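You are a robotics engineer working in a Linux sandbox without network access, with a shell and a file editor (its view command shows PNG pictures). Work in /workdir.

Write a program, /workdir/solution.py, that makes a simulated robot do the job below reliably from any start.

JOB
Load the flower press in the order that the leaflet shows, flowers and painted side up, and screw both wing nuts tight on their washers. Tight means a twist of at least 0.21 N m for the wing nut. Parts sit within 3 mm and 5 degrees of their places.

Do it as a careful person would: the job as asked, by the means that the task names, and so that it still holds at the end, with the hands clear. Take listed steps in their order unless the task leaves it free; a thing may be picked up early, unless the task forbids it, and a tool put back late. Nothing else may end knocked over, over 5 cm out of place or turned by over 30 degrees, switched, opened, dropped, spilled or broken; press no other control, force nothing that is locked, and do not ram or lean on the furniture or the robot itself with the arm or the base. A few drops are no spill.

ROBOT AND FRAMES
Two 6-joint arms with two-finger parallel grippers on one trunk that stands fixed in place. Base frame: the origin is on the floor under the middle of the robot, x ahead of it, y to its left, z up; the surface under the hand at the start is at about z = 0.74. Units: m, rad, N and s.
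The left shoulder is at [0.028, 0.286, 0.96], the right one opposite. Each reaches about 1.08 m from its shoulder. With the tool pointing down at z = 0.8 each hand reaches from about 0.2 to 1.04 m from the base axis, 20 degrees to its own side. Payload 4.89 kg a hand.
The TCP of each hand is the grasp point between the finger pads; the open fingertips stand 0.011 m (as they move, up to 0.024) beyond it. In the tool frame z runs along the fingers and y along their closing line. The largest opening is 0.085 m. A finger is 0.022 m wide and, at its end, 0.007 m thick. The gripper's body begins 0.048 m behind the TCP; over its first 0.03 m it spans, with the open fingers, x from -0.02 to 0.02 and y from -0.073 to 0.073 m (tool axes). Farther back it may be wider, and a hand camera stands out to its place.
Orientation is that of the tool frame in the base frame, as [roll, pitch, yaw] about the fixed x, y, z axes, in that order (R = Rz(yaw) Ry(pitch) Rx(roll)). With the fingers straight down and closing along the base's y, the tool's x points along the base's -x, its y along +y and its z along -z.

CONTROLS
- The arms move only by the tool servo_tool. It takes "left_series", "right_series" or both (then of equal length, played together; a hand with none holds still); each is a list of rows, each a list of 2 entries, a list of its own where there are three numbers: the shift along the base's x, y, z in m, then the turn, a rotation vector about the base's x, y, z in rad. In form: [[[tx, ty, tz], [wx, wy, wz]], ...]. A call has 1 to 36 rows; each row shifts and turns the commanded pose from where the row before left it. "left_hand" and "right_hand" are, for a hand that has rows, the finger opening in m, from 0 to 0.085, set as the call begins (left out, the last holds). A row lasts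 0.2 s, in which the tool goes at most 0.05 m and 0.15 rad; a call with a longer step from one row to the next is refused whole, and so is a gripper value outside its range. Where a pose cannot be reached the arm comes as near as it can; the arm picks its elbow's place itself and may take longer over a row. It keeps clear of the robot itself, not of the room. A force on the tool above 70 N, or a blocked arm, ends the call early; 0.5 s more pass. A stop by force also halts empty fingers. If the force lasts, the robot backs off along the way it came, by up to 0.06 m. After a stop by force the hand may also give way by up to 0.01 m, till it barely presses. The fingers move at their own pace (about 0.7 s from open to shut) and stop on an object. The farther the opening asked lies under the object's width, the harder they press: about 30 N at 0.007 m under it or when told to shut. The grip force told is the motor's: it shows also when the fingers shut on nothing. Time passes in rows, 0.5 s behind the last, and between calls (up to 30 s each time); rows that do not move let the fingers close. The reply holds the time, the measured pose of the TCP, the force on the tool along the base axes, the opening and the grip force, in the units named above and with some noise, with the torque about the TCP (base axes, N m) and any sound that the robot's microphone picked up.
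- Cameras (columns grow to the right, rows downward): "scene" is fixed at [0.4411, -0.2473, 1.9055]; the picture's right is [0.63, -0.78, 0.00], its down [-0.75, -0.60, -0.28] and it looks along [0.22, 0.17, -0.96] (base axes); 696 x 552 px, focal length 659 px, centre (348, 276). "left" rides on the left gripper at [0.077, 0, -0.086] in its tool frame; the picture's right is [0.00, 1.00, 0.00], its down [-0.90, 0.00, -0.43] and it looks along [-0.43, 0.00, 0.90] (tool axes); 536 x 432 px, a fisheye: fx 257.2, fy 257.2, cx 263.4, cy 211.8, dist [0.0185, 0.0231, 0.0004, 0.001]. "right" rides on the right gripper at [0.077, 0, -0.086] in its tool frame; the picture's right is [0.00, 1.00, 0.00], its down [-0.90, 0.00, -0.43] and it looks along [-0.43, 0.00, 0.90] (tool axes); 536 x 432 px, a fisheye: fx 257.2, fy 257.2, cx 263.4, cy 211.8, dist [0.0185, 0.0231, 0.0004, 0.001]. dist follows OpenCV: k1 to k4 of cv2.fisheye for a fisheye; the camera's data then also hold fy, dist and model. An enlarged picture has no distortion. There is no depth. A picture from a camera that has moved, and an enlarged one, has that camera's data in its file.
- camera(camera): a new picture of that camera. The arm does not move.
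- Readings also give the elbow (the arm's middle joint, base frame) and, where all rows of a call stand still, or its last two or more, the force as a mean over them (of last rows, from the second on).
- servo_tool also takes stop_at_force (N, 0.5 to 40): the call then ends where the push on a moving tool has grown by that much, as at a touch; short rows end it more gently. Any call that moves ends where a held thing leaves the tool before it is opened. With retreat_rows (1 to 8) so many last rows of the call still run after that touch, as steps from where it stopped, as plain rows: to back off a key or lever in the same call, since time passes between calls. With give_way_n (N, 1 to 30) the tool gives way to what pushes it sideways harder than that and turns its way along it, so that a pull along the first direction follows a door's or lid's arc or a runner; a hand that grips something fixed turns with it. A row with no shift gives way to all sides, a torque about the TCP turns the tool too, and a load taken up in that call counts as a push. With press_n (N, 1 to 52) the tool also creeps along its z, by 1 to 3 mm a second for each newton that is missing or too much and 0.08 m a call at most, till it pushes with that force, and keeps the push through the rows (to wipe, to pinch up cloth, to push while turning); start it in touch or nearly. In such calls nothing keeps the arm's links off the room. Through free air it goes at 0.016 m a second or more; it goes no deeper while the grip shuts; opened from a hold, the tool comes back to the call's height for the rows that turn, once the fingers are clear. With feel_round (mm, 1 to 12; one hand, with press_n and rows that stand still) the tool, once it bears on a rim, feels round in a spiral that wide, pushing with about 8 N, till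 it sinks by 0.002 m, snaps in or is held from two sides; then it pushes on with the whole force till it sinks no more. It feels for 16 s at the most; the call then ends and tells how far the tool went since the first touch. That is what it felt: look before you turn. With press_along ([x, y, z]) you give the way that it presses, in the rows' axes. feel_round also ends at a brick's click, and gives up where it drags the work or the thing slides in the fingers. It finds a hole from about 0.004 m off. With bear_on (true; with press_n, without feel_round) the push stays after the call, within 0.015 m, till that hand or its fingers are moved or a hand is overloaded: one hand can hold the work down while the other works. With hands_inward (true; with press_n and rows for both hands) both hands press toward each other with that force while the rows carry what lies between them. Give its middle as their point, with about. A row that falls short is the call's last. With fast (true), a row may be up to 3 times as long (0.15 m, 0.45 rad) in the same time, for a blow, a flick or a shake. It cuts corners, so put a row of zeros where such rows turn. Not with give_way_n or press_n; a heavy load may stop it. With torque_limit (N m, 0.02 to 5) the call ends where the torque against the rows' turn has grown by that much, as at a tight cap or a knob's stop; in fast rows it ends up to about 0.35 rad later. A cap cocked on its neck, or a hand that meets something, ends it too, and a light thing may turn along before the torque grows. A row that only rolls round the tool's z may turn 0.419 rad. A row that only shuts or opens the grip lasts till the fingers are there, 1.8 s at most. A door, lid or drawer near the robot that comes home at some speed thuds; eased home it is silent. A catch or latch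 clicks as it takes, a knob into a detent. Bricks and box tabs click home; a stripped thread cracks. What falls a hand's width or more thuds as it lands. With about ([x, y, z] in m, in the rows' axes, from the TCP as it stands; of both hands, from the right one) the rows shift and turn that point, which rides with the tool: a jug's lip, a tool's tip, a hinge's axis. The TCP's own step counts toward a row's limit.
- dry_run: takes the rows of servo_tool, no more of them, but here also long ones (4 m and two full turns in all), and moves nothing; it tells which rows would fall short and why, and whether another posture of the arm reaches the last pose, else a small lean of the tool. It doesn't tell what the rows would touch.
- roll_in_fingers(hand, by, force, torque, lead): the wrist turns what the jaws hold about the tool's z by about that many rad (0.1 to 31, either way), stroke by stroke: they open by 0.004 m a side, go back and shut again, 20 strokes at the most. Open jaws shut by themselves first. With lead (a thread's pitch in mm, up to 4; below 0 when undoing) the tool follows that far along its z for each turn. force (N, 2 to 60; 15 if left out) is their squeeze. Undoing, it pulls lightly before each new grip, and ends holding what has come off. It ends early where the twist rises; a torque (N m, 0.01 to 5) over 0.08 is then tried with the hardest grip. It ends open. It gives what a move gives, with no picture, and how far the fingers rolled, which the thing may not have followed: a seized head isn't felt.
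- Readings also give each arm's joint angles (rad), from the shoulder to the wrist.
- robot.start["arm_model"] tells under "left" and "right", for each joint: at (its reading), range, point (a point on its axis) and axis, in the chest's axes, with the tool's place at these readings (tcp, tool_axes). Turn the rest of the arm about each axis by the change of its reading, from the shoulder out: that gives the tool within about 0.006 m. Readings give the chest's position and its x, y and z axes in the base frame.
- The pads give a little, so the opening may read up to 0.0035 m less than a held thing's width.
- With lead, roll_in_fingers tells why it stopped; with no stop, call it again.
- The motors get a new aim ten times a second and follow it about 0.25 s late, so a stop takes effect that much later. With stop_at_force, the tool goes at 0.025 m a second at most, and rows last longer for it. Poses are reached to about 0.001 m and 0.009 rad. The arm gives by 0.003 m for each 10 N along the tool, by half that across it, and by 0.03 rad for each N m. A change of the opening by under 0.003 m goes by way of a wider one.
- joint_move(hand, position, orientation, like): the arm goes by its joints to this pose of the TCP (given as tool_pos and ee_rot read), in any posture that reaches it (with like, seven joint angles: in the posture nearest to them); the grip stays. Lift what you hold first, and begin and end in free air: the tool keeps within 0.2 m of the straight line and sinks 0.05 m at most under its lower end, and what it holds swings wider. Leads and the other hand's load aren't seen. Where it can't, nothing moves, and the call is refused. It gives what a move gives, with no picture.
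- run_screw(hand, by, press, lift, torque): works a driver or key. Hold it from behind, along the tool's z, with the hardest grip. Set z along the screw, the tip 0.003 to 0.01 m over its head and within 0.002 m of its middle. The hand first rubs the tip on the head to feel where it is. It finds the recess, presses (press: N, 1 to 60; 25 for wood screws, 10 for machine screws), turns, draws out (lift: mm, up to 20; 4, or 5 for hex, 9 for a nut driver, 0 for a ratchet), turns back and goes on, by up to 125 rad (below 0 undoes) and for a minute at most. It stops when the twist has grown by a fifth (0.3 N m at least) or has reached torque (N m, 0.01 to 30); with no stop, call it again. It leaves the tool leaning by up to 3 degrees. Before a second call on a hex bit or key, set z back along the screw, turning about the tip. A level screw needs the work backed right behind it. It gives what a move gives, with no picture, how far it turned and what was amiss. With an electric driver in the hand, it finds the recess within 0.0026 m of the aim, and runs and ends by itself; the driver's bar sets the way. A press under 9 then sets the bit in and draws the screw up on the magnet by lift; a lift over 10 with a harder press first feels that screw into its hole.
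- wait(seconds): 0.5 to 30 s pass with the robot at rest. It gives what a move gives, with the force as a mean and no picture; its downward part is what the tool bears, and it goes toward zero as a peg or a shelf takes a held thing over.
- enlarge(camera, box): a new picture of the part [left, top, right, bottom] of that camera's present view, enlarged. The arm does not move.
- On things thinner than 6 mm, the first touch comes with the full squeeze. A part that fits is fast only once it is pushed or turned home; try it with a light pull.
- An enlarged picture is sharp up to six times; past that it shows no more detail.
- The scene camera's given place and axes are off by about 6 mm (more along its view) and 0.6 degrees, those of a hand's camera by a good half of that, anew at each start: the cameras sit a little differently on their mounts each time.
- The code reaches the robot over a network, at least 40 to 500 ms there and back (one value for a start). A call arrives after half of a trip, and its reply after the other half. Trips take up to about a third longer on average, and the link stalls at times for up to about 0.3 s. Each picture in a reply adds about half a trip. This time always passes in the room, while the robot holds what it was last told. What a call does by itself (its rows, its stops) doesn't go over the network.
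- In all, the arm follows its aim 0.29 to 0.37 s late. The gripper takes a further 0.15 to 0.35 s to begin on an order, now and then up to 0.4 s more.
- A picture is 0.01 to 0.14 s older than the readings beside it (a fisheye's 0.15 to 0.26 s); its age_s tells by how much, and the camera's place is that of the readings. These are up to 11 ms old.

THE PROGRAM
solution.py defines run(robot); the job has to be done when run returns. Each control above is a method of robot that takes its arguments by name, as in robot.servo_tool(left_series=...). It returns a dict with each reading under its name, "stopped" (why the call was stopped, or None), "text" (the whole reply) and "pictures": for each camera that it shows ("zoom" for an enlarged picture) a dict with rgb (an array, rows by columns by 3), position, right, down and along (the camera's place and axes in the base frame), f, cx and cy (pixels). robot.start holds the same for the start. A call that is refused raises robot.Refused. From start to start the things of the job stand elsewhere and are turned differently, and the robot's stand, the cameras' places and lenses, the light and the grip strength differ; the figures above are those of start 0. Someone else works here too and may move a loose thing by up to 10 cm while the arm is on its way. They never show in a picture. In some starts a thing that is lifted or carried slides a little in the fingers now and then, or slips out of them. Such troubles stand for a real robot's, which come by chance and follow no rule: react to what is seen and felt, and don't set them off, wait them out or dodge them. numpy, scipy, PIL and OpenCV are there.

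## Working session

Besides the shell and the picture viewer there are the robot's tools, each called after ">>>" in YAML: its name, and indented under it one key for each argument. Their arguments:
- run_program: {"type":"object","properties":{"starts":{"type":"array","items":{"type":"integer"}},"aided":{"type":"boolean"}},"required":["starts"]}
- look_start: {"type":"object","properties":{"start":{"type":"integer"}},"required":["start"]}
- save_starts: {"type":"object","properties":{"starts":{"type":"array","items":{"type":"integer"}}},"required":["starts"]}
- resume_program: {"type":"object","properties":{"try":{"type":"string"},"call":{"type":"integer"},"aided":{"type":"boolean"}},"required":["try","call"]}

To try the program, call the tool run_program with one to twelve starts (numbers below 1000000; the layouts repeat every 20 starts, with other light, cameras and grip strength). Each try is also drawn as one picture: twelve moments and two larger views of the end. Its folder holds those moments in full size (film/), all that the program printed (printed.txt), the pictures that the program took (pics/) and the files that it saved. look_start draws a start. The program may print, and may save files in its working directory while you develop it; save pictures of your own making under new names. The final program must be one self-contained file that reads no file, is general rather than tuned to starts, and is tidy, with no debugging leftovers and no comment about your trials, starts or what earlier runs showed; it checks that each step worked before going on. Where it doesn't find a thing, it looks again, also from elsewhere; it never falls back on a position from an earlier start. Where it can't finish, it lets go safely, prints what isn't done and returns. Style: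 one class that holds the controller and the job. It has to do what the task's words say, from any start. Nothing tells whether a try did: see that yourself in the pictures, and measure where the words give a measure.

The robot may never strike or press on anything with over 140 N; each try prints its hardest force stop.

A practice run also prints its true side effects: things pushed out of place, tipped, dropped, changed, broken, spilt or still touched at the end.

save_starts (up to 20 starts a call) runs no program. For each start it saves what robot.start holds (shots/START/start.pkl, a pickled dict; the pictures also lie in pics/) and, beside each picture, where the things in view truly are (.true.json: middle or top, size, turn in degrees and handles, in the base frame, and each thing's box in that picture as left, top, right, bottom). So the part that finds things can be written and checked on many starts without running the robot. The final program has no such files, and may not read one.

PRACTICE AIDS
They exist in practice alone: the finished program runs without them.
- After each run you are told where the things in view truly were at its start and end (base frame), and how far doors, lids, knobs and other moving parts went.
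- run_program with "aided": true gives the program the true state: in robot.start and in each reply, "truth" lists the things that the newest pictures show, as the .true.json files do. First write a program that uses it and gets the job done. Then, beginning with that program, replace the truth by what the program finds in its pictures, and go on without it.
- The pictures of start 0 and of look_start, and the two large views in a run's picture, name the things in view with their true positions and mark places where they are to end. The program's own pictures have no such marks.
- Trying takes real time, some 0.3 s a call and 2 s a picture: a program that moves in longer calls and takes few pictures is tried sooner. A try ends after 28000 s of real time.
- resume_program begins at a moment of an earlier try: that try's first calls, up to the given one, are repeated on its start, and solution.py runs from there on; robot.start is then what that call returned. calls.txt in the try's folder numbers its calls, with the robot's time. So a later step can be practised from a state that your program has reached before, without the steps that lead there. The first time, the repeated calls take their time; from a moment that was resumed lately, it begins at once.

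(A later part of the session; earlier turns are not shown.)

```bash
cd /workdir
cd runs; sed -n '/STEP setting on wing nut 1/,$p' 016_start30/log.txt | cut -c1-260
```

```text
[261 404s v89] STEP setting on wing nut 1
[263 407s v90] wing nut [([0.609, -0.553], -1.57, 0.39), ([0.621, -0.547], 0.0, 0.19), ([0.469, -0.013], 0.79, 0.18)]
[265 411s v91] wing nut [([0.61, -0.553], 1.47, 0.43), ([0.598, -0.553], -0.31, 0.15)]
[266 411s v92] small wing nut [ 0.6097 -0.5535  0.7489] 1.414 support 0.92
[268 415s v93] base [ 0.5734 -0.0522  0.756 ] -1.5221 support 1.0 3
[269 415s v94] bolt [ 0.5772 -0.1218  0.8005] [0.34 0.3  0.  ] support 1.0
[271 418s v95] wing nut [([0.61, -0.554], -1.57, 0.45), ([0.598, -0.553], 0.21, 0.15)]
[272 418s v96] small wing nut [ 0.6094 -0.5534  0.7489] -1.532 support 0.88
[274 426s v96] settled 1 [ 0.3 -0.2 -0.8  2.   5.  -5.8]
[275 427s v96] take short 0.0003 along 0 lean 0.22
[276 429s v96] grip 0.0028 20.7 [-0.2, -0.7, -0.2] [ 0.29  0.   27.17]
[279 433s v98] held [ 0.34  0.   27.4 ] [ -0. 223.  -0.] support 0.78
[279 433s v98] board [ 0.8 -0.3 -0.6] support 0.94
[280 435s v98] settled 1 [ 0.2  0.1 -0.  -2.9 -1.8 -4.4]
[281 436s v98] stopped: stopped in row 3 (right hand): the force on the tool changed by as much as was asked; the  [0.5769, -0.1163, 0.836]
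[281 436s v98] in: short 0.0082
[282 440s v98] stopped: stopped in row 1 (right hand): it sank and bears again, or is held from two sides; the com [0.5763, -0.1163, 0.8288]
[282 440s v98] felt: short 0.001 [1.0, 0.1, 1.0] t: 440.4 | left_tool_pos: [0.4598, 0.4392, 1.0005] | left_ee_rot: [-3.138, -0.002, -3.14] | left_wrist_force: [0.4, 0.0, -0.5] | left_mean force: [0.09, -0.06, -0.01] | left_wrist_torque: [-0.02, -0.01, 0.01] | 
[286 446s v99] base [ 0.5734 -0.0535  0.756 ] -1.522 support 0.98 3
[286 446s v99] wing nut [([0.579, -0.121], -1.47, 0.31)]
[287 446s v100] small wing nut [ 0.5772 -0.1232  0.8007] -1.496 support 0.94
[287 446s v100] STEP setting on wing nut 2
[290 452s v101] wing nut [([0.469, -0.007], 1.05, 0.44), ([0.482, -0.009], -0.26, 0.14), ([0.464, 0.009], -0.79, 0.11)]
[292 456s v102] wing nut [([0.467, -0.01], 0.84, 0.25), ([0.459, -0.001], -0.52, 0.09)]
[293 456s v103] small wing nut [ 0.4687 -0.0107  0.748 ] 0.868 support 0.9
[295 458s v104] base [ 0.5732 -0.0523  0.756 ] -1.5258 support 1.0 3
[296 458s v105] bolt [0.5703 0.0177 0.8005] [ 0.2   0.07 -0.  ] support 1.0
[298 460s v106] wing nut [([0.467, -0.011], 0.84, 0.34), ([0.479, -0.015], -0.73, 0.14)]
[299 460s v107] small wing nut [ 0.4688 -0.011   0.7482] 0.868 support 0.91
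[301 465s v107] settled 1 [-0.5 -0.1 -0.   2.3  2.7  2.8]
[302 466s v107] take short 0.0004 along 0 lean 0.0
[303 468s v107] grip 0.0028 20.9 [0.3, 0.5, -0.2] [-0.54  0.   26.21]
[306 470s v109] held [-0.54 -0.   26.21] [ 0. -3. -1.] support 0.0
[306 470s v109] board [-1.5 -0.6 -0.7] support 0.7
[307 472s v109] settled 1 [-0.2  0.2  0.1 -1.6 -3.4 -0.8]
[308 474s v109] in: short 0.0003
[312 478s v110] base [ 0.5734 -0.0525  0.756 ] -1.525 support 1.0 3
[312 478s v110] wing nut [([0.569, 0.015], 0.84, 0.27)]
[313 478s v111] small wing nut [0.5703 0.0174 0.8004] 0.867 support 0.9
[313 478s v111] STEP tightening wing nut 2
[315 480s v112] base [ 0.5732 -0.0522  0.756 ] -1.5246 support 1.0 3
[315 480s v112] wing nut [([0.57, 0.016], 0.84, 0.27)]
[316 480s v113] small wing nut [0.5702 0.0177 0.8003] 0.868 support 0.91
[318 484s v113] settled 1 [ 0.1 -0.1  0.1 -1.9  0.8 -2.8]
[319 486s v113] stopped: stopped in row 4 (left hand): the force on the tool changed by as much as was asked; the c [0.5699, 0.0177, 0.8253]
[319 486s v113] height 0.0064 [0.4, 0.4, -0.2]
[320 489s v113] stroke 0.006 [0.57, 0.0172, 0.8249] -1.64 0.0041 [0.0, -2.4, 4.5] [-0.01, 0.0, 0.01]
[322 496s v113] stroke 0.0053 [0.5694, 0.0174, 0.8242] -1.65 0.0031 [-0.2, -0.1, 4.8] [0.05, 0.0, 0.02]
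[324 503s v113] stroke 0.0051 [0.5693, 0.0173, 0.824] -1.65 0.0041 [-0.4, -0.3, 4.9] [0.01, 0.01, 0.05]
[326 510s v113] stroke 0.0046 [0.5695, 0.0173, 0.8235] -1.65 0.0048 [0.7, 0.4, 4.9] [-0.01, 0.01, 0.05]
[328 517s v113] stroke 0.0041 [0.5695, 0.0172, 0.823] -1.65 0.0052 [0.5, 0.2, 4.7] [0.02, 0.0, 0.05]
[330 523s v113] stroke 0.0034 [0.5694, 0.0173, 0.8223] -1.66 0.0058 [0.3, 0.4, 5.0] [0.0, 0.01, 0.03]
[332 530s v113] stroke 0.0032 [0.5693, 0.0179, 0.8221] -1.65 0.0058 [-0.2, 0.1, 2.5] [0.04, -0.03, 0.08]
[334 539s v113] stroke 0.0053 [0.5692, 0.0176, 0.8242] -1.64 0.0027 [0.4, 0.9, 4.2] [-0.01, -0.02, 0.05]
[336 546s v113] stroke 0.0022 [0.5692, 0.0173, 0.8211] -1.65 0.0057 [-1.1, 0.9, 4.7] [0.04, 0.02, 0.02]
[338 555s v113] stroke 0.0016 [0.5691, 0.0179, 0.8205] -1.65 0.0054 [-0.4, -0.5, 5.5] [0.01, 0.03, 0.07]
[340 564s v113] stroke 0.0007 [0.5688, 0.0176, 0.8196] -1.65 0.0057 [-5.0, 3.8, 23.3] [0.07, 0.15, 0.05]
[342 572s v113] stroke 0.0003 [0.5687, 0.0172, 0.8192] -1.64 0.0056 [-4.5, 3.7, 22.3] [0.12, 0.17, 0.06]
[344 578s v113] stopped: stopped in row 6 (left hand): the torque grew by the amount asked; the commanded pose is n [0.5686, 0.0177, 0.8193]
[344 578s v113] stroke 0.0004 [0.5686, 0.0177, 0.8193] 0.9 0.0055 [0.2, 0.9, 2.1] [0.01, -0.03, 0.02]
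[345 580s v113] twist [0.21] 0.0002 0.66 0.0065 [-5.5, 3.3, 22.1]
[346 581s v113] twist [0.22] 0.0002 0.48 0.0074 [-5.1, 3.5, 23.4]
[347 584s v113] twist [0.21] 0.0002 0.32 0.0083 [-5.3, 4.2, 20.3]
[351 588s v113] twist [0.37, 0.27, 0.19, 0.17] 0.0002 0.14 0.0083 [-3.5, 2.4, 20.4]
[356 594s v113] twist [0.42, 0.3, 0.28, 0.2, 0.2] 0.0002 0.04 0.0085 [-5.1, 3.4, 22.8]
[361 600s v113] twist [0.43, 0.3, 0.23, 0.2, 0.17] 0.0002 -0.04 0.009 [-3.7, 3.4, 20.1]
[366 606s v113] twist [0.44, 0.32, 0.25, 0.2, 0.19] 0.0002 -0.11 0.0087 [-3.5, 2.6, 20.6]
[371 611s v113] twist [0.48, 0.33, 0.28, 0.25, 0.24] 0.0002 -0.19 0.009 [-3.0, 3.2, 20.1]
[372 613s v113] STEP tightening wing nut 1
[373 615s v113] stopped: stopped in row 2 (left hand): the held thing left the tool; the commanded pose is now the  [0.5691, 0.0174, 0.8464]
[373 615s v113] SETBACK stopped in row 2 (left hand): the held thing left the tool; the commanded pose is now the measured one
[377 619s v114] base [ 0.5711 -0.045   0.756 ] -1.5493 support 0.67 3
[379 621s v115] base contrast 0.47
[381 625s v116] base [ 0.5698 -0.2143  0.7556] 0.0146 support 0.33 3
[385 632s v118] base contrast 0.52
[387 635s v119] base [ 0.6206 -0.2634  0.7557] -1.5555 support 0.67 3
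[389 638s v120] base contrast 0.47
[391 641s v121] base [ 0.571  -0.0446  0.7557] -1.5488 support 1.0 3
[393 643s v122] base [ 0.5711 -0.0449  0.756 ] -1.5484 support 1.0 3
[395 644s v123] base [ 0.5713 -0.045   0.756 ] -1.549 support 1.0 3
[395 644s v123] wing nut [([0.575, -0.116], -1.57, 0.29)]
[396 644s v124] small wing nut [ 0.5728 -0.1146  0.8006] -1.524 support 0.91
[398 649s v124] settled 1 [ 0.1  0.1 -0.2 -0.2  3.6  2.1]
[399 651s v124] stopped: stopped in row 5 (left hand): the force on the tool changed by as much as was asked; the c [0.5728, -0.1149, 0.825]
[399 651s v124] height 0.0061 [-0.2, -0.7, 1.1]
[400 655s v124] stroke 0.0058 [0.5726, -0.1153, 0.8247] -1.65 0.0033 [-1.1, 1.3, 5.2] [0.01, 0.03, 0.03]
[402 662s v124] stroke 0.0025 [0.5728, -0.1156, 0.8214] -1.66 0.0118 [0.8, -0.7, 4.3] [0.0, 0.02, 0.03]
[404 669s v124] stroke 0.0087 [0.5726, -0.1156, 0.8276] -1.66 0.0017 [0.5, -2.4, 4.4] [-0.04, 0.0, 0.02]
[406 676s v124] stroke 0.0095 [0.5731, -0.1157, 0.8284] -1.65 0.0016 [-0.3, -1.6, 5.3] [-0.05, 0.01, 0.05]
[406 676s v124] SETBACK the fingers are not on the wing nut's hub
[410 684s v125] base [ 0.5711 -0.0458  0.756 ] -1.5479 support 1.0 3
[410 684s v125] wing nut [([0.573, -0.116], 0.63, 0.28)]
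[411 684s v126] small wing nut [ 0.5727 -0.1155  0.7987] 0.558 support 0.9
[414 689s v126] settled 2 [ 0.2 -0.4  0.   0.3  0.2 -5.9]
[415 690s v126] stopped: stopped in row 4 (left hand): the force on the tool changed by as much as was asked; the c [0.5719, -0.1155, 0.8236]
[415 690s v126] height 0.0047 [0.3, 0.7, 1.1]
[416 694s v126] stroke 0.0055 [0.5725, -0.1158, 0.8244] -1.65 0.0029 [-1.9, 0.2, 6.3] [0.03, 0.03, 0.04]
[418 700s v126] stroke 0.0043 [0.572, -0.1167, 0.8232] -1.65 0.0053 [0.0, 0.6, 4.9] [0.04, 0.03, 0.02]
[420 708s v126] stroke 0.0055 [0.5722, -0.1159, 0.8244] -1.65 0.0027 [-1.9, 3.7, 5.4] [0.02, 0.02, 0.01]
[422 715s v126] stroke 0.003 [0.5718, -0.1163, 0.8219] -1.65 0.0056 [-0.4, 0.9, 5.2] [0.01, 0.02, -0.01]
[424 723s v126] stroke 0.0054 [0.5717, -0.1169, 0.8243] -1.65 0.0026 [-1.3, 1.7, 5.7] [0.03, 0.04, 0.05]
[426 731s v126] stroke 0.0018 [0.5718, -0.1169, 0.8207] -1.65 0.0056 [-1.1, 1.1, 5.0] [-0.01, 0.03, 0.04]
[428 740s v126] stroke 0.0012 [0.5717, -0.1172, 0.8201] -1.65 0.0058 [-3.4, 1.5, 22.1] [0.08, 0.12, 0.04]
[430 749s v126] stroke 0.0009 [0.5727, -0.1209, 0.8198] -1.65 0.0057 [-1.5, -7.9, 21.7] [-0.15, 0.07, 0.05]
[432 756s v126] stopped: stopped in row 10 (left hand): the torque grew by the amount asked; the commanded pose is  [0.5763, -0.1149, 0.8249]
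[432 756s v126] stroke 0.006 [0.5763, -0.1149, 0.8249] 0.31 0.0048 [-1.3, 2.8, 2.1] [0.09, 0.02, -0.02]
[433 758s v126] twist [0.07] 0.006 0.08 0.004 [-1.1, 1.9, 20.0]
[434 760s v126] twist [0.07] 0.006 -0.16 0.0033 [0.7, 3.1, 22.6]
[435 762s v126] twist [0.1] 0.006 -0.41 0.0033 [4.3, 0.7, 21.4]
[436 763s v126] twist [0.12] 0.0061 -0.66 0.0033 [7.7, -2.2, 21.3]
[437 765s v126] twist [0.09] 0.006 -0.91 0.0033 [9.7, -4.3, 23.0]
[438 767s v126] twist [0.09] 0.0061 -1.16 0.0045 [9.2, -7.7, 21.8]
[439 769s v126] twist [0.09] 0.006 -1.41 0.0059 [7.4, -10.1, 21.3]
[440 771s v126] twist [0.03] 0.0061 -1.67 0.0038 [7.3, -13.2, 23.4]
[442 777s v126] twist [-0.03] 0.0063 1.38 0.0057 [-0.7, 1.6, 21.4]
[443 779s v126] twist [0.1] 0.0062 1.13 0.0051 [-2.8, -1.8, 21.9]
[444 781s v126] twist [0.09] 0.0062 0.88 0.0049 [-2.3, -2.8, 21.3]
[445 783s v126] twist [0.01] 0.006 0.62 0.0043 [-4.4, -3.6, 22.8]
[446 784s v126] twist [0.06] 0.006 0.37 0.0034 [-6.9, -2.5, 22.0]
[447 786s v126] twist [0.0] 0.0057 0.13 0.0031 [-6.8, -2.0, 21.0]
[448 788s v126] stopped: stopped in row 5 (left hand): the held thing left the tool; the commanded pose is now the  [0.5764, -0.1188, 0.8239]
[448 788s v126] twist [0.02] 0.005 -0.12 0.0038 [0.2, -2.4, 0.2]
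[449 790s v126] twist [0.07] 0.0006 -0.36 0.0057 [-4.2, -1.6, 18.2]
[450 792s v126] twist [0.07] 0.0005 -0.62 0.0057 [-6.6, -4.5, 21.6]
[451 794s v126] twist [0.07] 0.0003 -0.87 0.006 [-7.1, -6.5, 21.6]
[452 795s v126] twist [0.09] 0.0005 -1.12 0.0065 [-9.9, -7.4, 23.0]
[453 797s v126] twist [0.16] 0.0003 -1.37 0.0065 [-11.2, -6.7, 22.3]
[454 799s v126] twist [0.18] 0.0003 -1.61 0.0078 [-13.4, -6.9, 23.2]
[456 804s v126] twist [0.12] 0.0003 1.44 0.0069 [-7.2, 2.7, 21.1]
[457 807s v126] twist [0.13] 0.0003 1.19 0.0075 [-8.7, 2.0, 22.1]
[459 810s v126] twist [0.29, 0.2] 0.0003 0.94 0.008 [-9.7, 2.4, 21.3]
[464 816s v126] twist [0.29, 0.26, 0.23, 0.24, 0.18] 0.0002 0.83 0.0085 [-8.2, 2.7, 21.4]
[469 822s v126] twist [0.36, 0.26, 0.26, 0.19, 0.24] 0.0002 0.72 0.0085 [-8.8, 3.4, 21.7]
[474 828s v126] twist [0.43, 0.28, 0.29, 0.31, 0.25] 0.0003 0.63 0.0089 [-8.7, 3.1, 21.4]
[475 830s v126] STEP checking wing nut 2
[476 831s v126] stopped: stopped in row 2 (left hand): the held thing left the tool; the commanded pose is now the  [0.5774, -0.1186, 0.8444]
[476 831s v126] SETBACK stopped in row 2 (left hand): the held thing left the tool; the commanded pose is now the measured one
[480 835s v127] base [ 0.5742 -0.0526  0.756 ] -1.544 support 1.0 3
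[480 835s v127] wing nut [([0.572, 0.018], 0.1, 0.24)]
[481 835s v128] small wing nut [0.5725 0.0172 0.7945] 0.077 support 0.85
[483 839s v128] settled 1 [ 0.3  0.3 -1.1  1.4  2.1  2.3]
[484 841s v128] stopped: stopped in row 5 (left hand): the force on the tool changed by as much as was asked; the c [0.5721, 0.0167, 0.8191]
[484 841s v128] height 0.0002 [0.0, -0.3, 0.9]
[485 843s v128] stopped: stopped in row 4 (left hand): the torque grew by the amount asked; the commanded pose is n [0.5725, 0.0171, 0.8193]
[485 843s v128] stroke 0.0004 [0.5725, 0.0171, 0.8193] -0.06 0.0059 [0.2, 0.0, 1.7] [0.02, 0.04, -0.07]
[490 849s v128] twist [0.58, 0.42, 0.42, 0.3, 0.3] 0.0002 -0.29 0.0063 [-5.3, 3.4, 22.8]
```

```bash
cd /workdir/runs; for s in 35 36; do echo == $s; sed -n '/STEP tightening wing nut 2/,$p' 016_start$s/log.txt | sed 's/stopped: stopped in//; s/the commanded pose.*\[/[/' | awk '/twist/{n++; if(n>14 && n%6) next} !/twist/{n=0} {print}' | grep -v "settled\|wing nut \[(" | cut -c1-150 | head -95; done
```

```text
== 35
[391 612s v142] STEP tightening wing nut 2
[393 614s v143] base [ 0.7533 -0.0135  0.756 ] 0.0401 support 1.0 3
[394 614s v144] small wing nut [ 0.6836 -0.0161  0.8007] -1.191 support 0.92
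[397 624s v144]  row 4 (left hand): the force on the tool changed by as much as was asked; the c [0.6838, -0.0161, 0.8254]
[397 624s v144] height 0.0065 [-0.4, 0.0, 1.0]
[398 626s v144] stroke 0.0067 [0.6838, -0.0163, 0.8256] -1.65 0.0027 [-3.8, -1.8, 6.6] [0.0, 0.04, -0.02]
[400 638s v144] stroke 0.0057 [0.6837, -0.0166, 0.8246] -1.65 0.0029 [-0.4, -3.0, 5.9] [-0.04, 0.04, 0.03]
[402 645s v144] stroke 0.0053 [0.6839, -0.016, 0.8242] -1.65 0.0032 [-1.4, 0.1, 5.8] [-0.01, 0.05, 0.01]
[404 652s v144] stroke 0.0025 [0.6834, -0.016, 0.8214] -1.65 0.0119 [-1.6, 0.6, 3.7] [0.01, 0.04, 0.03]
[406 659s v144] stroke 0.0097 [0.6837, -0.0165, 0.8286] -1.66 0.002 [-1.3, -3.0, 4.0] [-0.04, 0.02, 0.04]
[406 659s v144] SETBACK the fingers are not on the wing nut's hub
[410 668s v145] base [ 0.752 -0.013  0.756] 0.033 support 1.0 3
[411 668s v146] small wing nut [ 0.6822 -0.015   0.7992] 0.527 support 0.91
[414 675s v146]  row 5 (left hand): the force on the tool changed by as much as was asked; the c [0.6823, -0.0161, 0.8238]
[414 675s v146] height 0.0049 [-0.1, 0.2, -0.2]
[415 677s v146] stroke 0.0045 [0.6822, -0.0165, 0.8234] -1.65 0.0049 [-1.9, 0.4, 5.1] [0.03, 0.02, 0.02]
[417 684s v146] stroke 0.0039 [0.6821, -0.0164, 0.8228] -1.66 0.0054 [-0.7, 0.4, 3.9] [0.0, 0.02, 0.06]
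[419 692s v146] stroke 0.0055 [0.6824, -0.0149, 0.8244] -1.65 0.0026 [0.4, 3.0, 6.3] [0.03, 0.03, 0.05]
[421 699s v146] stroke 0.0042 [0.6819, -0.0156, 0.8231] -1.66 0.0056 [1.1, -1.8, 4.4] [-0.05, -0.01, 0.01]
[423 707s v146] stroke 0.0025 [0.6806, -0.0152, 0.8214] -1.66 0.0057 [0.5, -3.5, 3.9] [-0.1, 0.03, 0.09]
[425 714s v146] stroke 0.0019 [0.6808, -0.0144, 0.8208] -1.65 0.0056 [-0.3, -0.5, 4.3] [0.0, -0.06, 0.08]
[427 723s v146] stroke 0.001 [0.6803, -0.0154, 0.8199] -1.65 0.0058 [-4.4, -0.1, 21.2] [0.03, 0.12, 0.03]
[429 732s v146] stroke 0.0011 [0.6805, -0.0145, 0.82] -1.65 0.0057 [-5.0, 0.5, 23.0] [0.02, 0.13, 0.06]
[431 741s v146] stroke 0.0053 [0.6807, -0.0151, 0.8242] -1.65 0.0068 [-3.3, 0.8, 22.4] [0.04, 0.09, 0.07]
[433 749s v146] stroke 0.0059 [0.6804, -0.0138, 0.8248] -1.65 0.001 [0.9, -0.7, 6.5] [-0.05, -0.03, 0.02]
[435 755s v146]  row 8 (left hand): the torque grew by the amount asked; [0.68, -0.0133, 0.8254]
[435 755s v146] stroke 0.0065 [0.68, -0.0133, 0.8254] -0.64 0.0 [0.3, 0.7, 1.3] [0.0, -0.04, 0.04]
[436 757s v146] twist [0.18] 0.0055 -0.86 0.0004 [-3.7, 0.5, 22.1]
[437 759s v146] twist [0.24] 0.0055 -1.1 0.0012 [-2.6, 0.7, 22.1]
[439 762s v146] twist [0.29, 0.19] 0.0055 -1.22 0.0016 [-3.4, 0.3, 22.9]
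[444 768s v146] twist [0.33, 0.26, 0.23, 0.2, 0.19] 0.0055 -1.35 0.0016 [-2.9, -0.7, 21.7]
[449 774s v146] twist [0.32, 0.25, 0.26, 0.22, 0.21] 0.0056 -1.46 0.0018 [-3.1, 0.8, 22.1]
[454 780s v146] twist [0.37, 0.3, 0.32, 0.28, 0.23] 0.0056 -1.55 0.0025 [-3.4, 0.8, 22.2]
[455 782s v146] SETBACK the wing nut binds above its washer
[459 790s v147] base [ 0.7493 -0.0162  0.756 ] -0.0525 support 1.0 3
[460 790s v148] small wing nut [ 0.6796 -0.0122  0.7945] 1.042 support 0.89
[463 796s v148]  row 4 (left hand): the force on the tool changed by as much as was asked; the c [0.6791, -0.0122, 0.8192]
[463 796s v148] height 0.0003 [0.6, -0.2, 0.2]
[464 798s v148]  row 4 (left hand): the torque grew by the amount asked; [0.6792, -0.0125, 0.8194]
[464 798s v148] stroke 0.0005 [0.6792, -0.0125, 0.8194] 0.86 0.0066 [1.1, -0.4, 2.1] [0.0, 0.0, 0.09]
[469 806s v148] twist [0.4, 0.37, 0.36, 0.28, 0.3] 0.0002 0.62 0.0104 [-6.7, 0.9, 21.9]
[470 807s v148] STEP tightening wing nut 1
[472 810s v148]  row 4 (left hand): the held thing left the tool; [0.6577, 0.0328, 0.862]
[472 810s v148] SETBACK stopped in row 4 (left hand): the held thing left the tool; the commanded pose is now the measured one
[477 820s v149] base [ 0.7504 -0.0106  0.756 ] -0.2141 support 0.42 3
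[479 824s v150] base contrast 0.53
[481 828s v151] base [ 0.725  -0.0036  0.7561] -0.2158 support 1.0 3
[483 830s v152] base [ 0.7253 -0.0049  0.7557] -0.2148 support 1.0 3
[485 832s v153] base [ 0.7253 -0.0049  0.756 ] -0.2156 support 1.0 3
[486 832s v154] small wing nut [ 0.7935 -0.0198  0.801 ] 1.387 support 0.94
[489 842s v154]  row 4 (right hand): the force on the tool changed by as much as was asked; the  [0.7943, -0.0196, 0.825]
[489 842s v154] height 0.0061 [0.1, -0.2, -0.2]
[490 849s v154] stroke 0.0059 [0.7942, -0.0196, 0.8248] -1.64 0.0036 [-1.6, -1.0, 5.4] [0.01, 0.05, 0.03]
[492 857s v154] stroke 0.0056 [0.7939, -0.0194, 0.8245] -1.65 0.003 [-1.4, -0.2, 5.8] [0.04, 0.04, 0.05]
[494 864s v154] stroke 0.0051 [0.7941, -0.02, 0.824] -1.65 0.0036 [-0.8, 0.5, 4.3] [-0.01, -0.02, 0.07]
[496 872s v154] stroke 0.0006 [0.7945, -0.0195, 0.8195] -1.65 0.0119 [0.0, 3.2, 5.2] [0.01, 0.01, 0.01]
[498 880s v154] stroke 0.0072 [0.7971, -0.0203, 0.8261] -1.65 0.0002 [3.7, -0.7, 20.0] [-0.04, 0.11, 0.02]
[500 888s v154] stroke 0.0115 [0.7945, -0.0196, 0.8304] -1.65 0.0002 [-0.5, 1.3, 3.4] [0.05, -0.04, 0.03]
[500 888s v154] SETBACK the fingers are not on the wing nut's hub
[504 893s v155] base [ 0.7283 -0.0074  0.756 ] -0.2211 support 1.0 3
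[505 893s v156] small wing nut [ 0.7964 -0.0227  0.7984] 1.074 support 0.91
[508 902s v156]  row 5 (right hand): the force on the tool changed by as much as was asked; the  [0.7963, -0.0222, 0.8228]
[508 902s v156] height 0.0039 [0.8, -0.1, 1.5]
[509 905s v156] stroke 0.0036 [0.7972, -0.0217, 0.8225] -1.64 0.0056 [3.1, 0.5, 3.7] [0.02, -0.05, 0.03]
[511 912s v156] stroke 0.0055 [0.7964, -0.0228, 0.8244] -1.65 0.0029 [0.1, -1.4, 6.2] [0.01, 0.02, 0.04]
[513 919s v156] stroke 0.0046 [0.796, -0.0225, 0.8235] -1.65 0.0045 [0.9, -0.9, 4.8] [0.0, 0.01, 0.03]
[515 925s v156]  row 7 (right hand): the held thing left the tool; [0.794, -0.023, 0.8222]
[515 925s v156] stroke 0.0033 [0.794, -0.023, 0.8222] 0.07 0.0054 [-0.2, 0.8, -0.1] [-0.01, -0.03, 0.02]
[516 927s v156] twist [-0.05] 0.002 -0.12 0.0054 [-6.3, -2.3, 22.2]
[517 929s v156] twist [0.03] 0.002 -0.37 0.0054 [-5.2, -0.5, 21.4]
[518 931s v156] twist [0.01] 0.002 -0.62 0.0054 [-3.7, -0.6, 21.0]
[519 933s v156] twist [0.02] 0.0019 -0.87 0.0054 [-3.6, -0.6, 21.1]
[520 935s v156] twist [0.04] 0.0019 -1.12 0.0054 [-3.2, -0.4, 20.0]
[521 936s v156] twist [0.05] 0.0018 -1.37 0.0054 [-3.4, -0.5, 20.8]
[522 938s v156] twist [0.05] 0.0018 -1.62 0.0054 [-3.0, 0.6, 21.8]
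[524 944s v156] twist [0.07] 0.0022 1.43 0.0056 [-4.6, -3.5, 23.3]
[525 946s v156] twist [0.04] 0.0022 1.18 0.0056 [-3.5, -2.3, 21.0]
[526 948s v156] twist [0.04] 0.0022 0.93 0.0056 [-2.2, 0.4, 20.0]
[527 950s v156] twist [0.03] 0.0021 0.68 0.0056 [-2.7, -0.9, 22.8]
[528 952s v156] twist [0.02] 0.0021 0.43 0.0056 [-3.0, -0.1, 21.9]
[529 954s v156] twist [0.03] 0.0021 0.17 0.0056 [-2.6, -0.4, 21.7]
[530 955s v156] twist [0.0] 0.002 -0.07 0.0056 [-1.6, -1.1, 21.8]
[534 963s v156] twist [0.08] 0.0019 -1.07 0.0056 [-4.2, -3.9, 22.1]
[541 978s v156] twist [0.03] 0.0021 0.72 0.0057 [-5.2, -2.3, 23.4]
[547 989s v156] twist [0.01] 0.0019 -0.78 0.0057 [-5.0, -2.6, 22.5]
[554 1004s v156] twist [0.01] 0.0021 1.01 0.0059 [-4.2, -1.5, 23.0]
[560 1015s v156] twist [0.01] 0.002 -0.48 0.0049 [-5.2, -2.7, 22.0]
[567 1031s v156] twist [0.05] 0.0022 1.31 0.0055 [-6.0, -3.4, 23.6]
[573 1042s v156] twist [0.02] 0.002 -0.19 0.0057 [-3.8, -0.8, 23.0]
[575 1046s v156] SETBACK the wing nut does not get tight
[580 1057s v157] base [ 0.7259 -0.007   0.756 ] -0.218 support 1.0 3
[581 1057s v158] small wing nut [ 0.794  -0.0222  0.7966] -0.755 support 0.94
[584 1064s v158]  row 5 (right hand): the force on the tool changed by as much as was asked; the  [0.7945, -0.0211, 0.8207]
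[584 1064s v158] height 0.0018 [1.0, -0.5, 0.1]
[585 1066s v158] stroke 0.0016 [0.795, -0.0213, 0.8205] -1.65 0.0055 [-5.1, -2.5, 22.2] [-0.04, 0.15, 0.04]
== 36
[442 792s v150] STEP tightening wing nut 2
[444 794s v151] base [ 0.6897 -0.1084  0.756 ] -1.397 support 1.0 3
[445 794s v152] small wing nut [ 0.6777 -0.0397  0.8009] -0.688 support 0.95
[447 801s v152]  row 5 (left hand): the force on the tool changed by as much as was asked; the c [0.6782, -0.0393, 0.8251]
[447 801s v152] height 0.0062 [0.8, 0.1, 0.7]
[448 803s v152] stroke 0.0062 [0.6781, -0.0399, 0.8251] -1.65 0.0039 [-0.5, 0.1, 4.6] [0.0, 0.01, -0.02]
[450 810s v152] stroke 0.0057 [0.6782, -0.0392, 0.8246] -1.66 0.0037 [-1.2, 1.0, 3.8] [0.02, 0.04, 0.03]
[452 817s v152] stroke 0.0051 [0.6782, -0.0397, 0.824] -1.65 0.0031 [-1.4, 0.8, 4.7] [0.0, -0.04, 0.06]
[454 824s v152] stroke 0.005 [0.6787, -0.0394, 0.8239] -1.65 0.0052 [-2.1, 0.7, 4.0] [0.02, 0.03, 0.03]
[456 832s v152] stroke 0.0041 [0.6785, -0.0395, 0.823] -1.65 0.005 [0.3, 2.1, 3.4] [0.06, 0.0, 0.04]
[458 840s v152] stroke 0.0055 [0.68, -0.0393, 0.8244] -1.65 0.0031 [1.9, 4.3, 4.4] [0.07, -0.02, 0.05]
[460 847s v152] stroke 0.0034 [0.6783, -0.0414, 0.8223] -1.66 0.0058 [0.0, -1.7, 3.8] [-0.03, 0.0, 0.0]
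[462 854s v152] stroke 0.0028 [0.678, -0.0415, 0.8217] -1.65 0.0053 [-0.2, -3.0, 3.5] [-0.04, 0.01, 0.0]
[464 861s v152] stroke 0.0022 [0.6782, -0.0419, 0.8211] -1.66 0.0056 [-1.1, -2.2, 5.4] [-0.1, 0.03, 0.02]
[466 869s v152] stroke 0.0019 [0.6785, -0.0408, 0.8208] -1.65 0.0056 [-1.5, -2.9, 4.0] [-0.03, 0.06, 0.01]
[468 878s v152] stroke 0.001 [0.6784, -0.0422, 0.8199] -1.65 0.0056 [-3.5, -4.3, 20.7] [-0.05, 0.09, 0.02]
[470 887s v152] stroke 0.0011 [0.6794, -0.0399, 0.82] -1.64 0.0057 [-6.4, 2.9, 21.8] [0.11, 0.18, 0.02]
[472 896s v152] stroke 0.0055 [0.6792, -0.0389, 0.8244] -1.65 0.0058 [-5.5, 3.2, 21.2] [0.17, 0.14, 0.04]
[474 904s v152] stroke 0.0011 [0.6791, -0.0399, 0.82] -1.66 0.0045 [-0.4, -0.7, -0.5] [0.0, 0.0, 0.03]
[476 911s v152]  row 6 (left hand): the torque grew by the amount asked; [0.6774, -0.04, 0.8197]
[476 911s v152] stroke 0.0008 [0.6774, -0.04, 0.8197] 0.85 0.0046 [0.2, -0.5, 3.4] [0.03, -0.03, 0.0]
[477 913s v152] twist [0.21] 0.0003 0.6 0.0059 [-10.7, 2.8, 21.9]
[478 915s v152] twist [0.08] 0.0005 0.42 0.0052 [-8.0, 1.6, 20.1]
[479 917s v152] twist [0.18] 0.0003 0.18 0.0058 [-13.3, 5.1, 22.9]
[480 919s v152] twist [0.17] -0.0002 -0.07 0.0052 [-10.5, 5.2, 21.6]
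[481 921s v152] twist [0.19] -0.0002 -0.31 0.0048 [-11.6, 7.2, 23.3]
[482 923s v152] twist [0.09] -0.005 -0.54 0.0033 [-6.0, -1.0, 11.2]
[482 923s v152] SETBACK the fingers are not on the wing nut's hub
[487 930s v153] base [ 0.6934 -0.1083  0.756 ] -1.4769 support 0.67 3
[489 932s v154] base contrast 0.48
[491 936s v155] base [ 0.6922 -0.095   0.7554] -1.4768 support 1.0 3
[493 939s v156] base [ 0.6908 -0.0952  0.7563] -1.4774 support 0.98 3
[495 942s v157] base [ 0.6925 -0.095   0.756 ] -1.4771 support 1.0 3
[496 942s v158] small wing nut [ 0.686  -0.0254  0.7953] -0.51 support 0.93
[499 948s v158]  row 4 (left hand): the force on the tool changed by as much as was asked; the c [0.686, -0.0256, 0.82]
[499 948s v158] height 0.0011 [0.9, 0.6, -0.1]
[500 951s v158] stroke 0.0007 [0.6862, -0.0265, 0.8196] -1.65 0.0057 [-6.3, 5.2, 21.8] [0.09, 0.17, 0.06]
[502 960s v158] stroke 0.0008 [0.6862, -0.0262, 0.8197] -1.65 0.0055 [-6.6, 0.7, 23.1] [0.04, 0.21, 0.07]
[504 974s v158] stroke 0.0055 [0.6868, -0.0247, 0.8244] -1.65 0.0029 [-3.1, 2.1, 19.3] [0.07, 0.11, 0.05]
[506 981s v158]  row 7 (left hand): the torque grew by the amount asked; [0.6855, -0.0244, 0.8256]
[506 981s v158] stroke 0.0067 [0.6855, -0.0244, 0.8256] -0.19 0.0033 [0.1, 1.0, 2.2] [0.01, 0.0, 0.04]
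[507 983s v158] twist [0.13] 0.0054 -0.43 0.01 [-4.1, -0.4, 21.2]
[508 985s v158] twist [0.2] 0.0054 -0.68 0.0111 [-2.3, 0.5, 22.0]
[512 990s v158] twist [0.31, 0.21, 0.25, 0.2] 0.0054 -0.89 0.0116 [-2.2, 0.8, 21.8]
[516 996s v158] twist [0.3, 0.24, 0.23, 0.23] 0.0054 -0.99 0.0117 [-2.0, 0.8, 21.9]
[521 1003s v158] twist [0.36, 0.31, 0.28, 0.27, 0.21] 0.0054 -1.1 0.0117 [-1.2, 1.8, 21.9]
[526 1010s v158] twist [0.39, 0.33, 0.29, 0.27, 0.25] 0.0054 -1.17 0.0114 [-0.3, -0.5, 21.0]
[527 1012s v158] SETBACK the wing nut binds above its washer
[531 1018s v159] base [ 0.6929 -0.0945  0.756 ] -1.4755 support 0.08 3
[533 1022s v160] base contrast 0.47
[535 1025s v161] base [ 0.6837 -0.0944  0.7555] -1.5989 support 1.0 3
[537 1028s v162] base [ 0.6821 -0.0948  0.756 ] -1.5995 support 1.0 3
[539 1030s v163] base [ 0.6836 -0.0945  0.756 ] -1.5989 support 1.0 3
[540 1030s v164] small wing nut [ 0.6855 -0.0248  0.7943] 1.398 support 0.9
[545 1041s v164]  row 4 (left hand): the force on the tool changed by as much as was asked; the c [0.6854, -0.0252, 0.8195]
[545 1041s v164] height 0.0006 [1.2, -0.8, 0.5]
[546 1043s v164]  row 4 (left hand): the torque grew by the amount asked; [0.6857, -0.0256, 0.8195]
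[546 1043s v164] stroke 0.0006 [0.6857, -0.0256, 0.8195] 1.18 0.0066 [0.4, -0.6, 2.2] [0.03, 0.0, 0.11]
[551 1050s v164] twist [0.5, 0.46, 0.4, 0.35, 0.35] 0.0001 0.94 0.0106 [-5.4, 1.6, 22.3]
[552 1052s v164] STEP tightening wing nut 1
[555 1056s v165] base [ 0.6758 -0.0933  0.756 ] -1.6971 support 1.0 3
[556 1056s v166] small wing nut [ 0.6669 -0.1628  0.8004] -1.155 support 0.92
[560 1065s v166]  row 5 (left hand): the force on the tool changed by as much as was asked; the c [0.6666, -0.1622, 0.8253]
[560 1065s v166] height 0.0064 [-0.1, -0.3, 1.7]
[561 1067s v166] stroke 0.0063 [0.6671, -0.1619, 0.8252] -1.65 0.0052 [-0.4, 0.3, 5.4] [0.02, 0.02, 0.01]
[563 1074s v166] stroke 0.0059 [0.6667, -0.1622, 0.8248] -1.65 0.005 [1.9, -0.6, 2.9] [-0.02, -0.07, 0.05]
[565 1082s v166] stroke 0.0055 [0.6666, -0.1626, 0.8244] -1.65 0.0046 [0.9, -2.4, 5.4] [-0.07, 0.0, 0.05]
[567 1089s v166] stroke 0.0048 [0.666, -0.1624, 0.8237] -1.66 0.0052 [0.4, -2.1, 5.7] [-0.07, -0.03, 0.03]
[569 1097s v166] stroke 0.0044 [0.6652, -0.1626, 0.8233] -1.65 0.0051 [-0.7, -2.5, 5.6] [-0.06, 0.02, 0.02]
[571 1104s v166] stroke 0.004 [0.6655, -0.1625, 0.8229] -1.66 0.0051 [-1.5, -1.1, 5.3] [0.01, 0.01, 0.06]
[573 1111s v166] stroke 0.0035 [0.6649, -0.1622, 0.8224] -1.66 0.0052 [-1.4, -2.1, 3.6] [-0.02, 0.02, 0.06]
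[575 1118s v166] stroke 0.003 [0.6648, -0.1626, 0.8219] -1.65 0.0056 [-3.4, -1.0, 4.6] [-0.03, 0.06, 0.0]
[577 1130s v166] stroke 0.0025 [0.6648, -0.1631, 0.8214] -1.65 0.006 [-2.1, -1.1, 6.2] [-0.01, 0.08, 0.04]
[579 1137s v166] stroke 0.0018 [0.6651, -0.1628, 0.8207] -1.66 0.0054 [-0.8, 1.7, 5.1] [0.04, 0.01, 0.03]
[581 1146s v166] stroke 0.0012 [0.6649, -0.1627, 0.8201] -1.65 0.0056 [-4.9, 4.1, 20.4] [0.09, 0.11, 0.04]
[583 1155s v166] stroke 0.0011 [0.6641, -0.1629, 0.82] -1.65 0.0054 [-1.6, 1.6, 21.1] [0.05, 0.04, 0.02]
[585 1164s v166] stroke 0.0012 [0.6637, -0.1632, 0.8201] -1.65 0.0057 [-4.0, 3.1, 19.7] [0.09, 0.08, 0.02]
[587 1177s v166] stroke 0.0058 [0.6645, -0.1639, 0.8247] -1.64 0.0 [-2.5, -0.5, 21.6] [0.03, 0.08, 0.06]
[589 1189s v166] stroke 0.0081 [0.6638, -0.1626, 0.827] -1.65 0.0023 [-1.0, -0.4, 3.0] [0.01, 0.0, 0.01]
[591 1200s v166]  row 8 (left hand): the torque grew by the amount asked; [0.664, -0.163, 0.8257]
[591 1200s v166] stroke 0.0068 [0.664, -0.163, 0.8257] -0.69 0.0 [-0.9, 1.2, 2.5] [0.02, -0.01, 0.03]
[592 1202s v166] twist [0.14] 0.0056 -0.93 0.0016 [-2.4, 1.6, 21.8]
[593 1204s v166] twist [0.18] 0.0056 -1.18 0.0039 [-2.5, -0.5, 21.9]
[597 1210s v166] twist [0.33, 0.22, 0.21, 0.19] 0.0057 -1.43 0.004 [-2.7, -1.2, 22.2]
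[602 1218s v166] twist [0.3, 0.27, 0.26, 0.19, 0.24] 0.0058 -1.55 0.0041 [-1.4, -0.5, 23.0]
[607 1225s v166] twist [0.45, 0.3, 0.29, 0.24, 0.25] 0.0058 -1.65 0.0048 [-3.3, 0.3, 22.5]
[608 1227s v166] SETBACK the wing nut binds above its washer
[612 1233s v167] base [ 0.6738 -0.0926  0.756 ] -1.7318 support 1.0 3
[613 1233s v168] small wing nut [ 0.6627 -0.1615  0.7948] 1.048 support 0.86
[616 1241s v168]  row 5 (left hand): the force on the tool changed by as much as was asked; the c [0.6624, -0.1628, 0.8189]
[616 1241s v168] height 0.0 [0.5, -0.3, 1.0]
[617 1243s v168]  row 4 (left hand): the torque grew by the amount asked; [0.6618, -0.1635, 0.8194]
[617 1243s v168] stroke 0.0005 [0.6618, -0.1635, 0.8194] 0.84 0.0069 [0.2, 0.3, 0.9] [0.04, -0.02, 0.13]
[622 1251s v168] twist [0.44, 0.41, 0.39, 0.33, 0.33] 0.0001 0.59 0.011 [-6.9, 3.8, 23.4]
[623 1253s v168] STEP checking wing nut 2
```

```bash
cd /workdir/runs; echo == 20; sed -n '/STEP setting on wing nut 1/,$p' 016_start20/log.txt | cut -c1-200 | head -30; echo == 23; cut -c1-160 016_start23/log.txt | sed -n 1,50p
```

```text
== 20
[238 348s v81] STEP setting on wing nut 1
[241 355s v82] wing nut [([0.77, -0.562], 0.0, 0.69), ([0.756, -0.574], 1.31, 0.35), ([0.811, -0.341], -1.57, 0.1)]
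[243 359s v83] wing nut [([0.768, -0.568], 0.31, 0.54), ([0.765, -0.557], -1.26, 0.15)]
[244 359s v84] small wing nut [ 0.7681 -0.5677  0.7483] 0.427 support 0.98
[246 364s v85] base [ 0.7775 -0.0574  0.756 ] 0.6305 support 1.0 3
[247 364s v86] bolt [ 0.834  -0.0162  0.8005] [-0.03 -0.07 -0.  ] support 1.0
[249 368s v87] wing nut [([0.769, -0.568], 0.31, 0.51), ([0.765, -0.557], -1.57, 0.14), ([0.777, -0.578], -1.15, 0.09)]
[250 368s v88] small wing nut [ 0.7683 -0.5679  0.7482] 0.427 support 0.95
[251 372s v88] stopped: stopped in row 11 (right hand): the arm was blocked (forearm on something outside); the co [0.7693, -0.5582, 0.7978]
[251 372s v88] SETBACK stopped in row 11 (right hand): the arm was blocked (forearm on something outside); the commanded pose is now the measured one
[255 378s v89] base [ 0.7774 -0.0575  0.756 ] 0.6305 support 0.99 3
[255 378s v89] wing nut []
[257 381s v90] wing nut [([0.768, -0.562], 0.26, 0.65), ([0.759, -0.552], -1.57, 0.24), ([0.81, -0.377], -1.57, 0.11)]
[259 385s v91] wing nut [([0.768, -0.568], 0.31, 0.52), ([0.765, -0.557], -1.57, 0.15), ([0.777, -0.578], -1.15, 0.08)]
[260 385s v92] small wing nut [ 0.7683 -0.5679  0.7482] 0.427 support 0.98
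[262 390s v93] base [ 0.7776 -0.0572  0.756 ] 0.6304 support 1.0 3
[263 390s v94] bolt [ 0.8341 -0.0163  0.8005] [-0.05 -0.29 -0.  ] support 1.0
[265 395s v95] wing nut [([0.768, -0.568], 0.52, 0.51), ([0.775, -0.578], -0.73, 0.14), ([0.768, -0.555], -1.26, 0.09)]
[266 395s v96] small wing nut [ 0.7684 -0.568   0.748 ] 0.426 support 0.95
[267 398s v96] stopped: stopped in row 11 (right hand): the arm was blocked (forearm on something outside); the co [0.7688, -0.5585, 0.7976]
[267 398s v96] SETBACK stopped in row 11 (right hand): the arm was blocked (forearm on something outside); the commanded pose is now the measured one
[271 404s v97] base [ 0.7776 -0.0579  0.756 ] 0.6309 support 1.0 3
[271 404s v97] wing nut []
[273 407s v98] wing nut [([0.763, -0.564], 0.26, 0.57), ([0.758, -0.553], -1.31, 0.24), ([0.752, -0.58], 1.31, 0.1)]
[275 411s v99] wing nut [([0.768, -0.568], 0.31, 0.52), ([0.764, -0.557], -1.36, 0.14)]
[276 411s v100] small wing nut [ 0.7682 -0.5678  0.7481] 0.428 support 0.96
[278 416s v101] base [ 0.7775 -0.0571  0.756 ] 0.6313 support 1.0 3
[279 416s v102] bolt [ 0.834  -0.0161  0.8005] [ 0.02 -0.32 -0.  ] support 1.0
[281 421s v103] wing nut [([0.768, -0.568], 0.52, 0.52), ([0.762, -0.558], -1.26, 0.15)]
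[282 421s v104] small wing nut [ 0.7683 -0.5679  0.7482] 0.427 support 0.95
== 23
[0 0s v0] STEP finding the press with the right hand
[3 4s v1] base contrast 0.79
[5 9s v2] base [ 0.7117 -0.0273  0.7583] -0.4143 support 0.99 3
[7 11s v3] base [ 0.7125 -0.027   0.7579] -0.4143 support 0.99 3
[9 13s v4] base [ 0.7141 -0.0253  0.7583] -0.4155 support 0.98 2
[11 16s v5] base [ 0.7144 -0.0217  0.7587] -0.4152 support 1.0 2
[13 18s v6] base [ 0.7122 -0.0189  0.7587] -0.4152 support 0.98 2
[15 21s v7] base [ 0.7088 -0.0175  0.7585] -0.4151 support 1.0 2
[17 23s v8] base [ 0.705  -0.0198  0.7584] -0.4152 support 0.98 2
[17 23s v8] calibration right [-4.71 -2.74  1.19  3.85  4.13 -9.29 -3.9   2.86  0.    9.21] median miss 0.10092007657156449 0.9967532467532467
[17 23s v8] STEP finding the press with the left hand
[32 50s v15] SETBACK the press base is not in sight
[48 74s v22] SETBACK the press base is not in sight
[64 97s v29] SETBACK the press base is not in sight
[80 121s v36] SETBACK the press base is not in sight
[96 144s v43] SETBACK the press base is not in sight
[112 167s v50] SETBACK the press base is not in sight
[128 191s v57] SETBACK the press base is not in sight
```

```bash
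cd /workdir/runs; grep -h "base contrast" 016_*/log.txt | awk '{print $NF}' | sort -n | tr '\n' ' '; echo; for s in 20 21 22 25 26 27 29 30 34 35 36; do echo "== $s: $(grep -c SETBACK 016_start$s/log.txt) setbacks"; grep "SETBACK\|DROP" 016_start$s/log.txt | cut -c1-120 | head -12; done
```

```text
0.47 0.47 0.47 0.48 0.5 0.52 0.52 0.53 0.72 0.73 0.73 0.74 0.77 0.77 0.77 0.77 0.78 0.78 0.79 0.79 0.8 0.81 0.81 0.81 0.81 0.82 0.82 0.83 0.83 0.83 0.84 
== 20: 7 setbacks
[251 372s v88] SETBACK stopped in row 11 (right hand): the arm was blocked (forearm on something outside); the commanded
[267 398s v96] SETBACK stopped in row 11 (right hand): the arm was blocked (forearm on something outside); the commanded
[283 424s v104] SETBACK stopped in row 11 (right hand): the arm was blocked (forearm on something outside); the commande
[299 451s v112] SETBACK stopped in row 11 (right hand): the arm was blocked (forearm on something outside); the commande
[316 478s v120] SETBACK stopped in row 1 (right hand): the arm was blocked (forearm on something outside); the commanded
[332 505s v128] SETBACK stopped in row 11 (right hand): the arm was blocked (forearm on something outside); the commande
[348 532s v136] SETBACK a pose is out of reach
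== 21: 10 setbacks
[43 68s v18] DROP spacer 4 16 [0.6024, 0.2817, 0.8048]
[44 70s v18] SETBACK the part has slipped out of the fingers
[108 178s v28] DROP flower blotter 8 14 [0.6265, 0.1051, 0.8416]
[109 180s v28] SETBACK the part has slipped out of the fingers
[269 442s v74] DROP washer 7 11 [0.6141, -0.1846, 0.8293]
[270 443s v74] SETBACK the part has slipped out of the fingers
[324 529s v95] SETBACK no washer is in sight
[347 570s v103] SETBACK no washer is in sight
[370 611s v111] SETBACK no washer is in sight
[395 656s v120] SETBACK no washer is in sight
[420 702s v129] SETBACK no washer is in sight
[443 742s v137] SETBACK no washer is in sight
== 22: 7 setbacks
[81 130s v28] DROP pink blotter 4 18 [0.6879, 0.3134, 0.8044]
[82 131s v28] SETBACK the part has slipped out of the fingers
[128 203s v33] SETBACK the part has slipped out of the fingers
[204 314s v39] SETBACK the part has slipped out of the fingers
[224 348s v42] SETBACK the part has slipped out of the fingers
[245 382s v45] SETBACK the part has slipped out of the fingers
[268 419s v48] SETBACK the part has slipped out of the fingers
[289 454s v51] SETBACK the part has slipped out of the fingers
== 25: 9 setbacks
[43 83s v18] DROP spacer 8 16 [0.6202, 0.2053, 0.826]
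[44 85s v18] SETBACK the part has slipped out of the fingers
[124 242s v43] DROP pink blotter 2 12 [0.6542, -0.2455, 0.7804]
[125 243s v43] SETBACK the part has slipped out of the fingers
[177 357s v61] SETBACK no spacer is in sight
[212 439s v75] SETBACK no spacer is in sight
[245 516s v88] SETBACK no spacer is in sight
[280 597s v102] SETBACK no spacer is in sight
[315 679s v116] SETBACK no spacer is in sight
[350 763s v130] SETBACK no spacer is in sight
[385 848s v144] SETBACK no spacer is in sight
== 26: 8 setbacks
[196 334s v64] DROP washer 5 13 [0.6529, -0.2453, 0.8298]
[197 335s v64] SETBACK the part has slipped out of the fingers
[276 491s v89] SETBACK no washer is in sight
[299 533s v97] SETBACK no washer is in sight
[329 583s v109] SETBACK no washer is in sight
[352 626s v117] SETBACK no washer is in sight
[375 668s v125] SETBACK no washer is in sight
[405 718s v137] SETBACK no washer is in sight
[435 767s v149] SETBACK no washer is in sight
== 27: 9 setbacks
[199 292s v59] DROP top board 12 18 [0.6534, -0.1245, 0.8248]
[200 294s v59] SETBACK the part has slipped out of the fingers
[239 346s v72] DROP washer 5 11 [0.558, 0.2088, 0.8289]
[240 347s v72] SETBACK the part has slipped out of the fingers
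[295 437s v93] SETBACK no washer is in sight
[318 475s v101] SETBACK no washer is in sight
[341 514s v109] SETBACK no washer is in sight
[364 552s v117] SETBACK no washer is in sight
[387 592s v125] SETBACK no washer is in sight
[410 630s v133] SETBACK no washer is in sight
[433 669s v141] SETBACK no washer is in sight
== 29: 2 setbacks
[427 735s v124] SETBACK the fingers are not on the wing nut's hub
[458 802s v126] SETBACK the wing nut binds above its washer
== 30: 3 setbacks
[373 615s v113] SETBACK stopped in row 2 (left hand): the held thing left the tool; the commanded pose is now the measur
[406 676s v124] SETBACK the fingers are not on the wing nut's hub
[476 831s v126] SETBACK stopped in row 2 (left hand): the held thing left the tool; the commanded pose is now the measur
== 34: 3 setbacks
[393 609s v116] SETBACK the wing nut does not get tight
[445 713s v120] SETBACK the fingers are not on the wing nut's hub
[482 829s v122] SETBACK the fingers are not on the wing nut's hub
== 35: 9 setbacks
[325 509s v112] SETBACK the part is not in its place
[386 608s v140] SETBACK no wing nut is in sight
[406 659s v144] SETBACK the fingers are not on the wing nut's hub
[455 782s v146] SETBACK the wing nut binds above its washer
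[472 810s v148] SETBACK stopped in row 4 (left hand): the held thing left the tool; the commanded pose is now the measur
[500 888s v154] SETBACK the fingers are not on the wing nut's hub
[575 1046s v156] SETBACK the wing nut does not get tight
[591 1090s v158] SETBACK the fingers are not on the wing nut's hub
[629 1182s v160] SETBACK the wing nut binds above its washer
== 36: 8 setbacks
[272 482s v89] SETBACK stopped in row 1 (right hand): the arm was blocked (forearm on something outside); the commanded 
[294 521s v97] SETBACK stopped in row 1 (right hand): the arm was blocked (forearm on something outside); the commanded 
[315 558s v105] SETBACK stopped in row 1 (right hand): the arm was blocked (forearm on something outside); the commanded
[343 606s v113] SETBACK stopped in row 1 (right hand): the arm was blocked (forearm on something outside); the commanded
[369 654s v121] SETBACK stopped in row 1 (right hand): the arm was blocked (forearm on something outside); the commanded
[482 923s v152] SETBACK the fingers are not on the wing nut's hub
[527 1012s v158] SETBACK the wing nut binds above its washer
[608 1227s v166] SETBACK the wing nut binds above its washer
```

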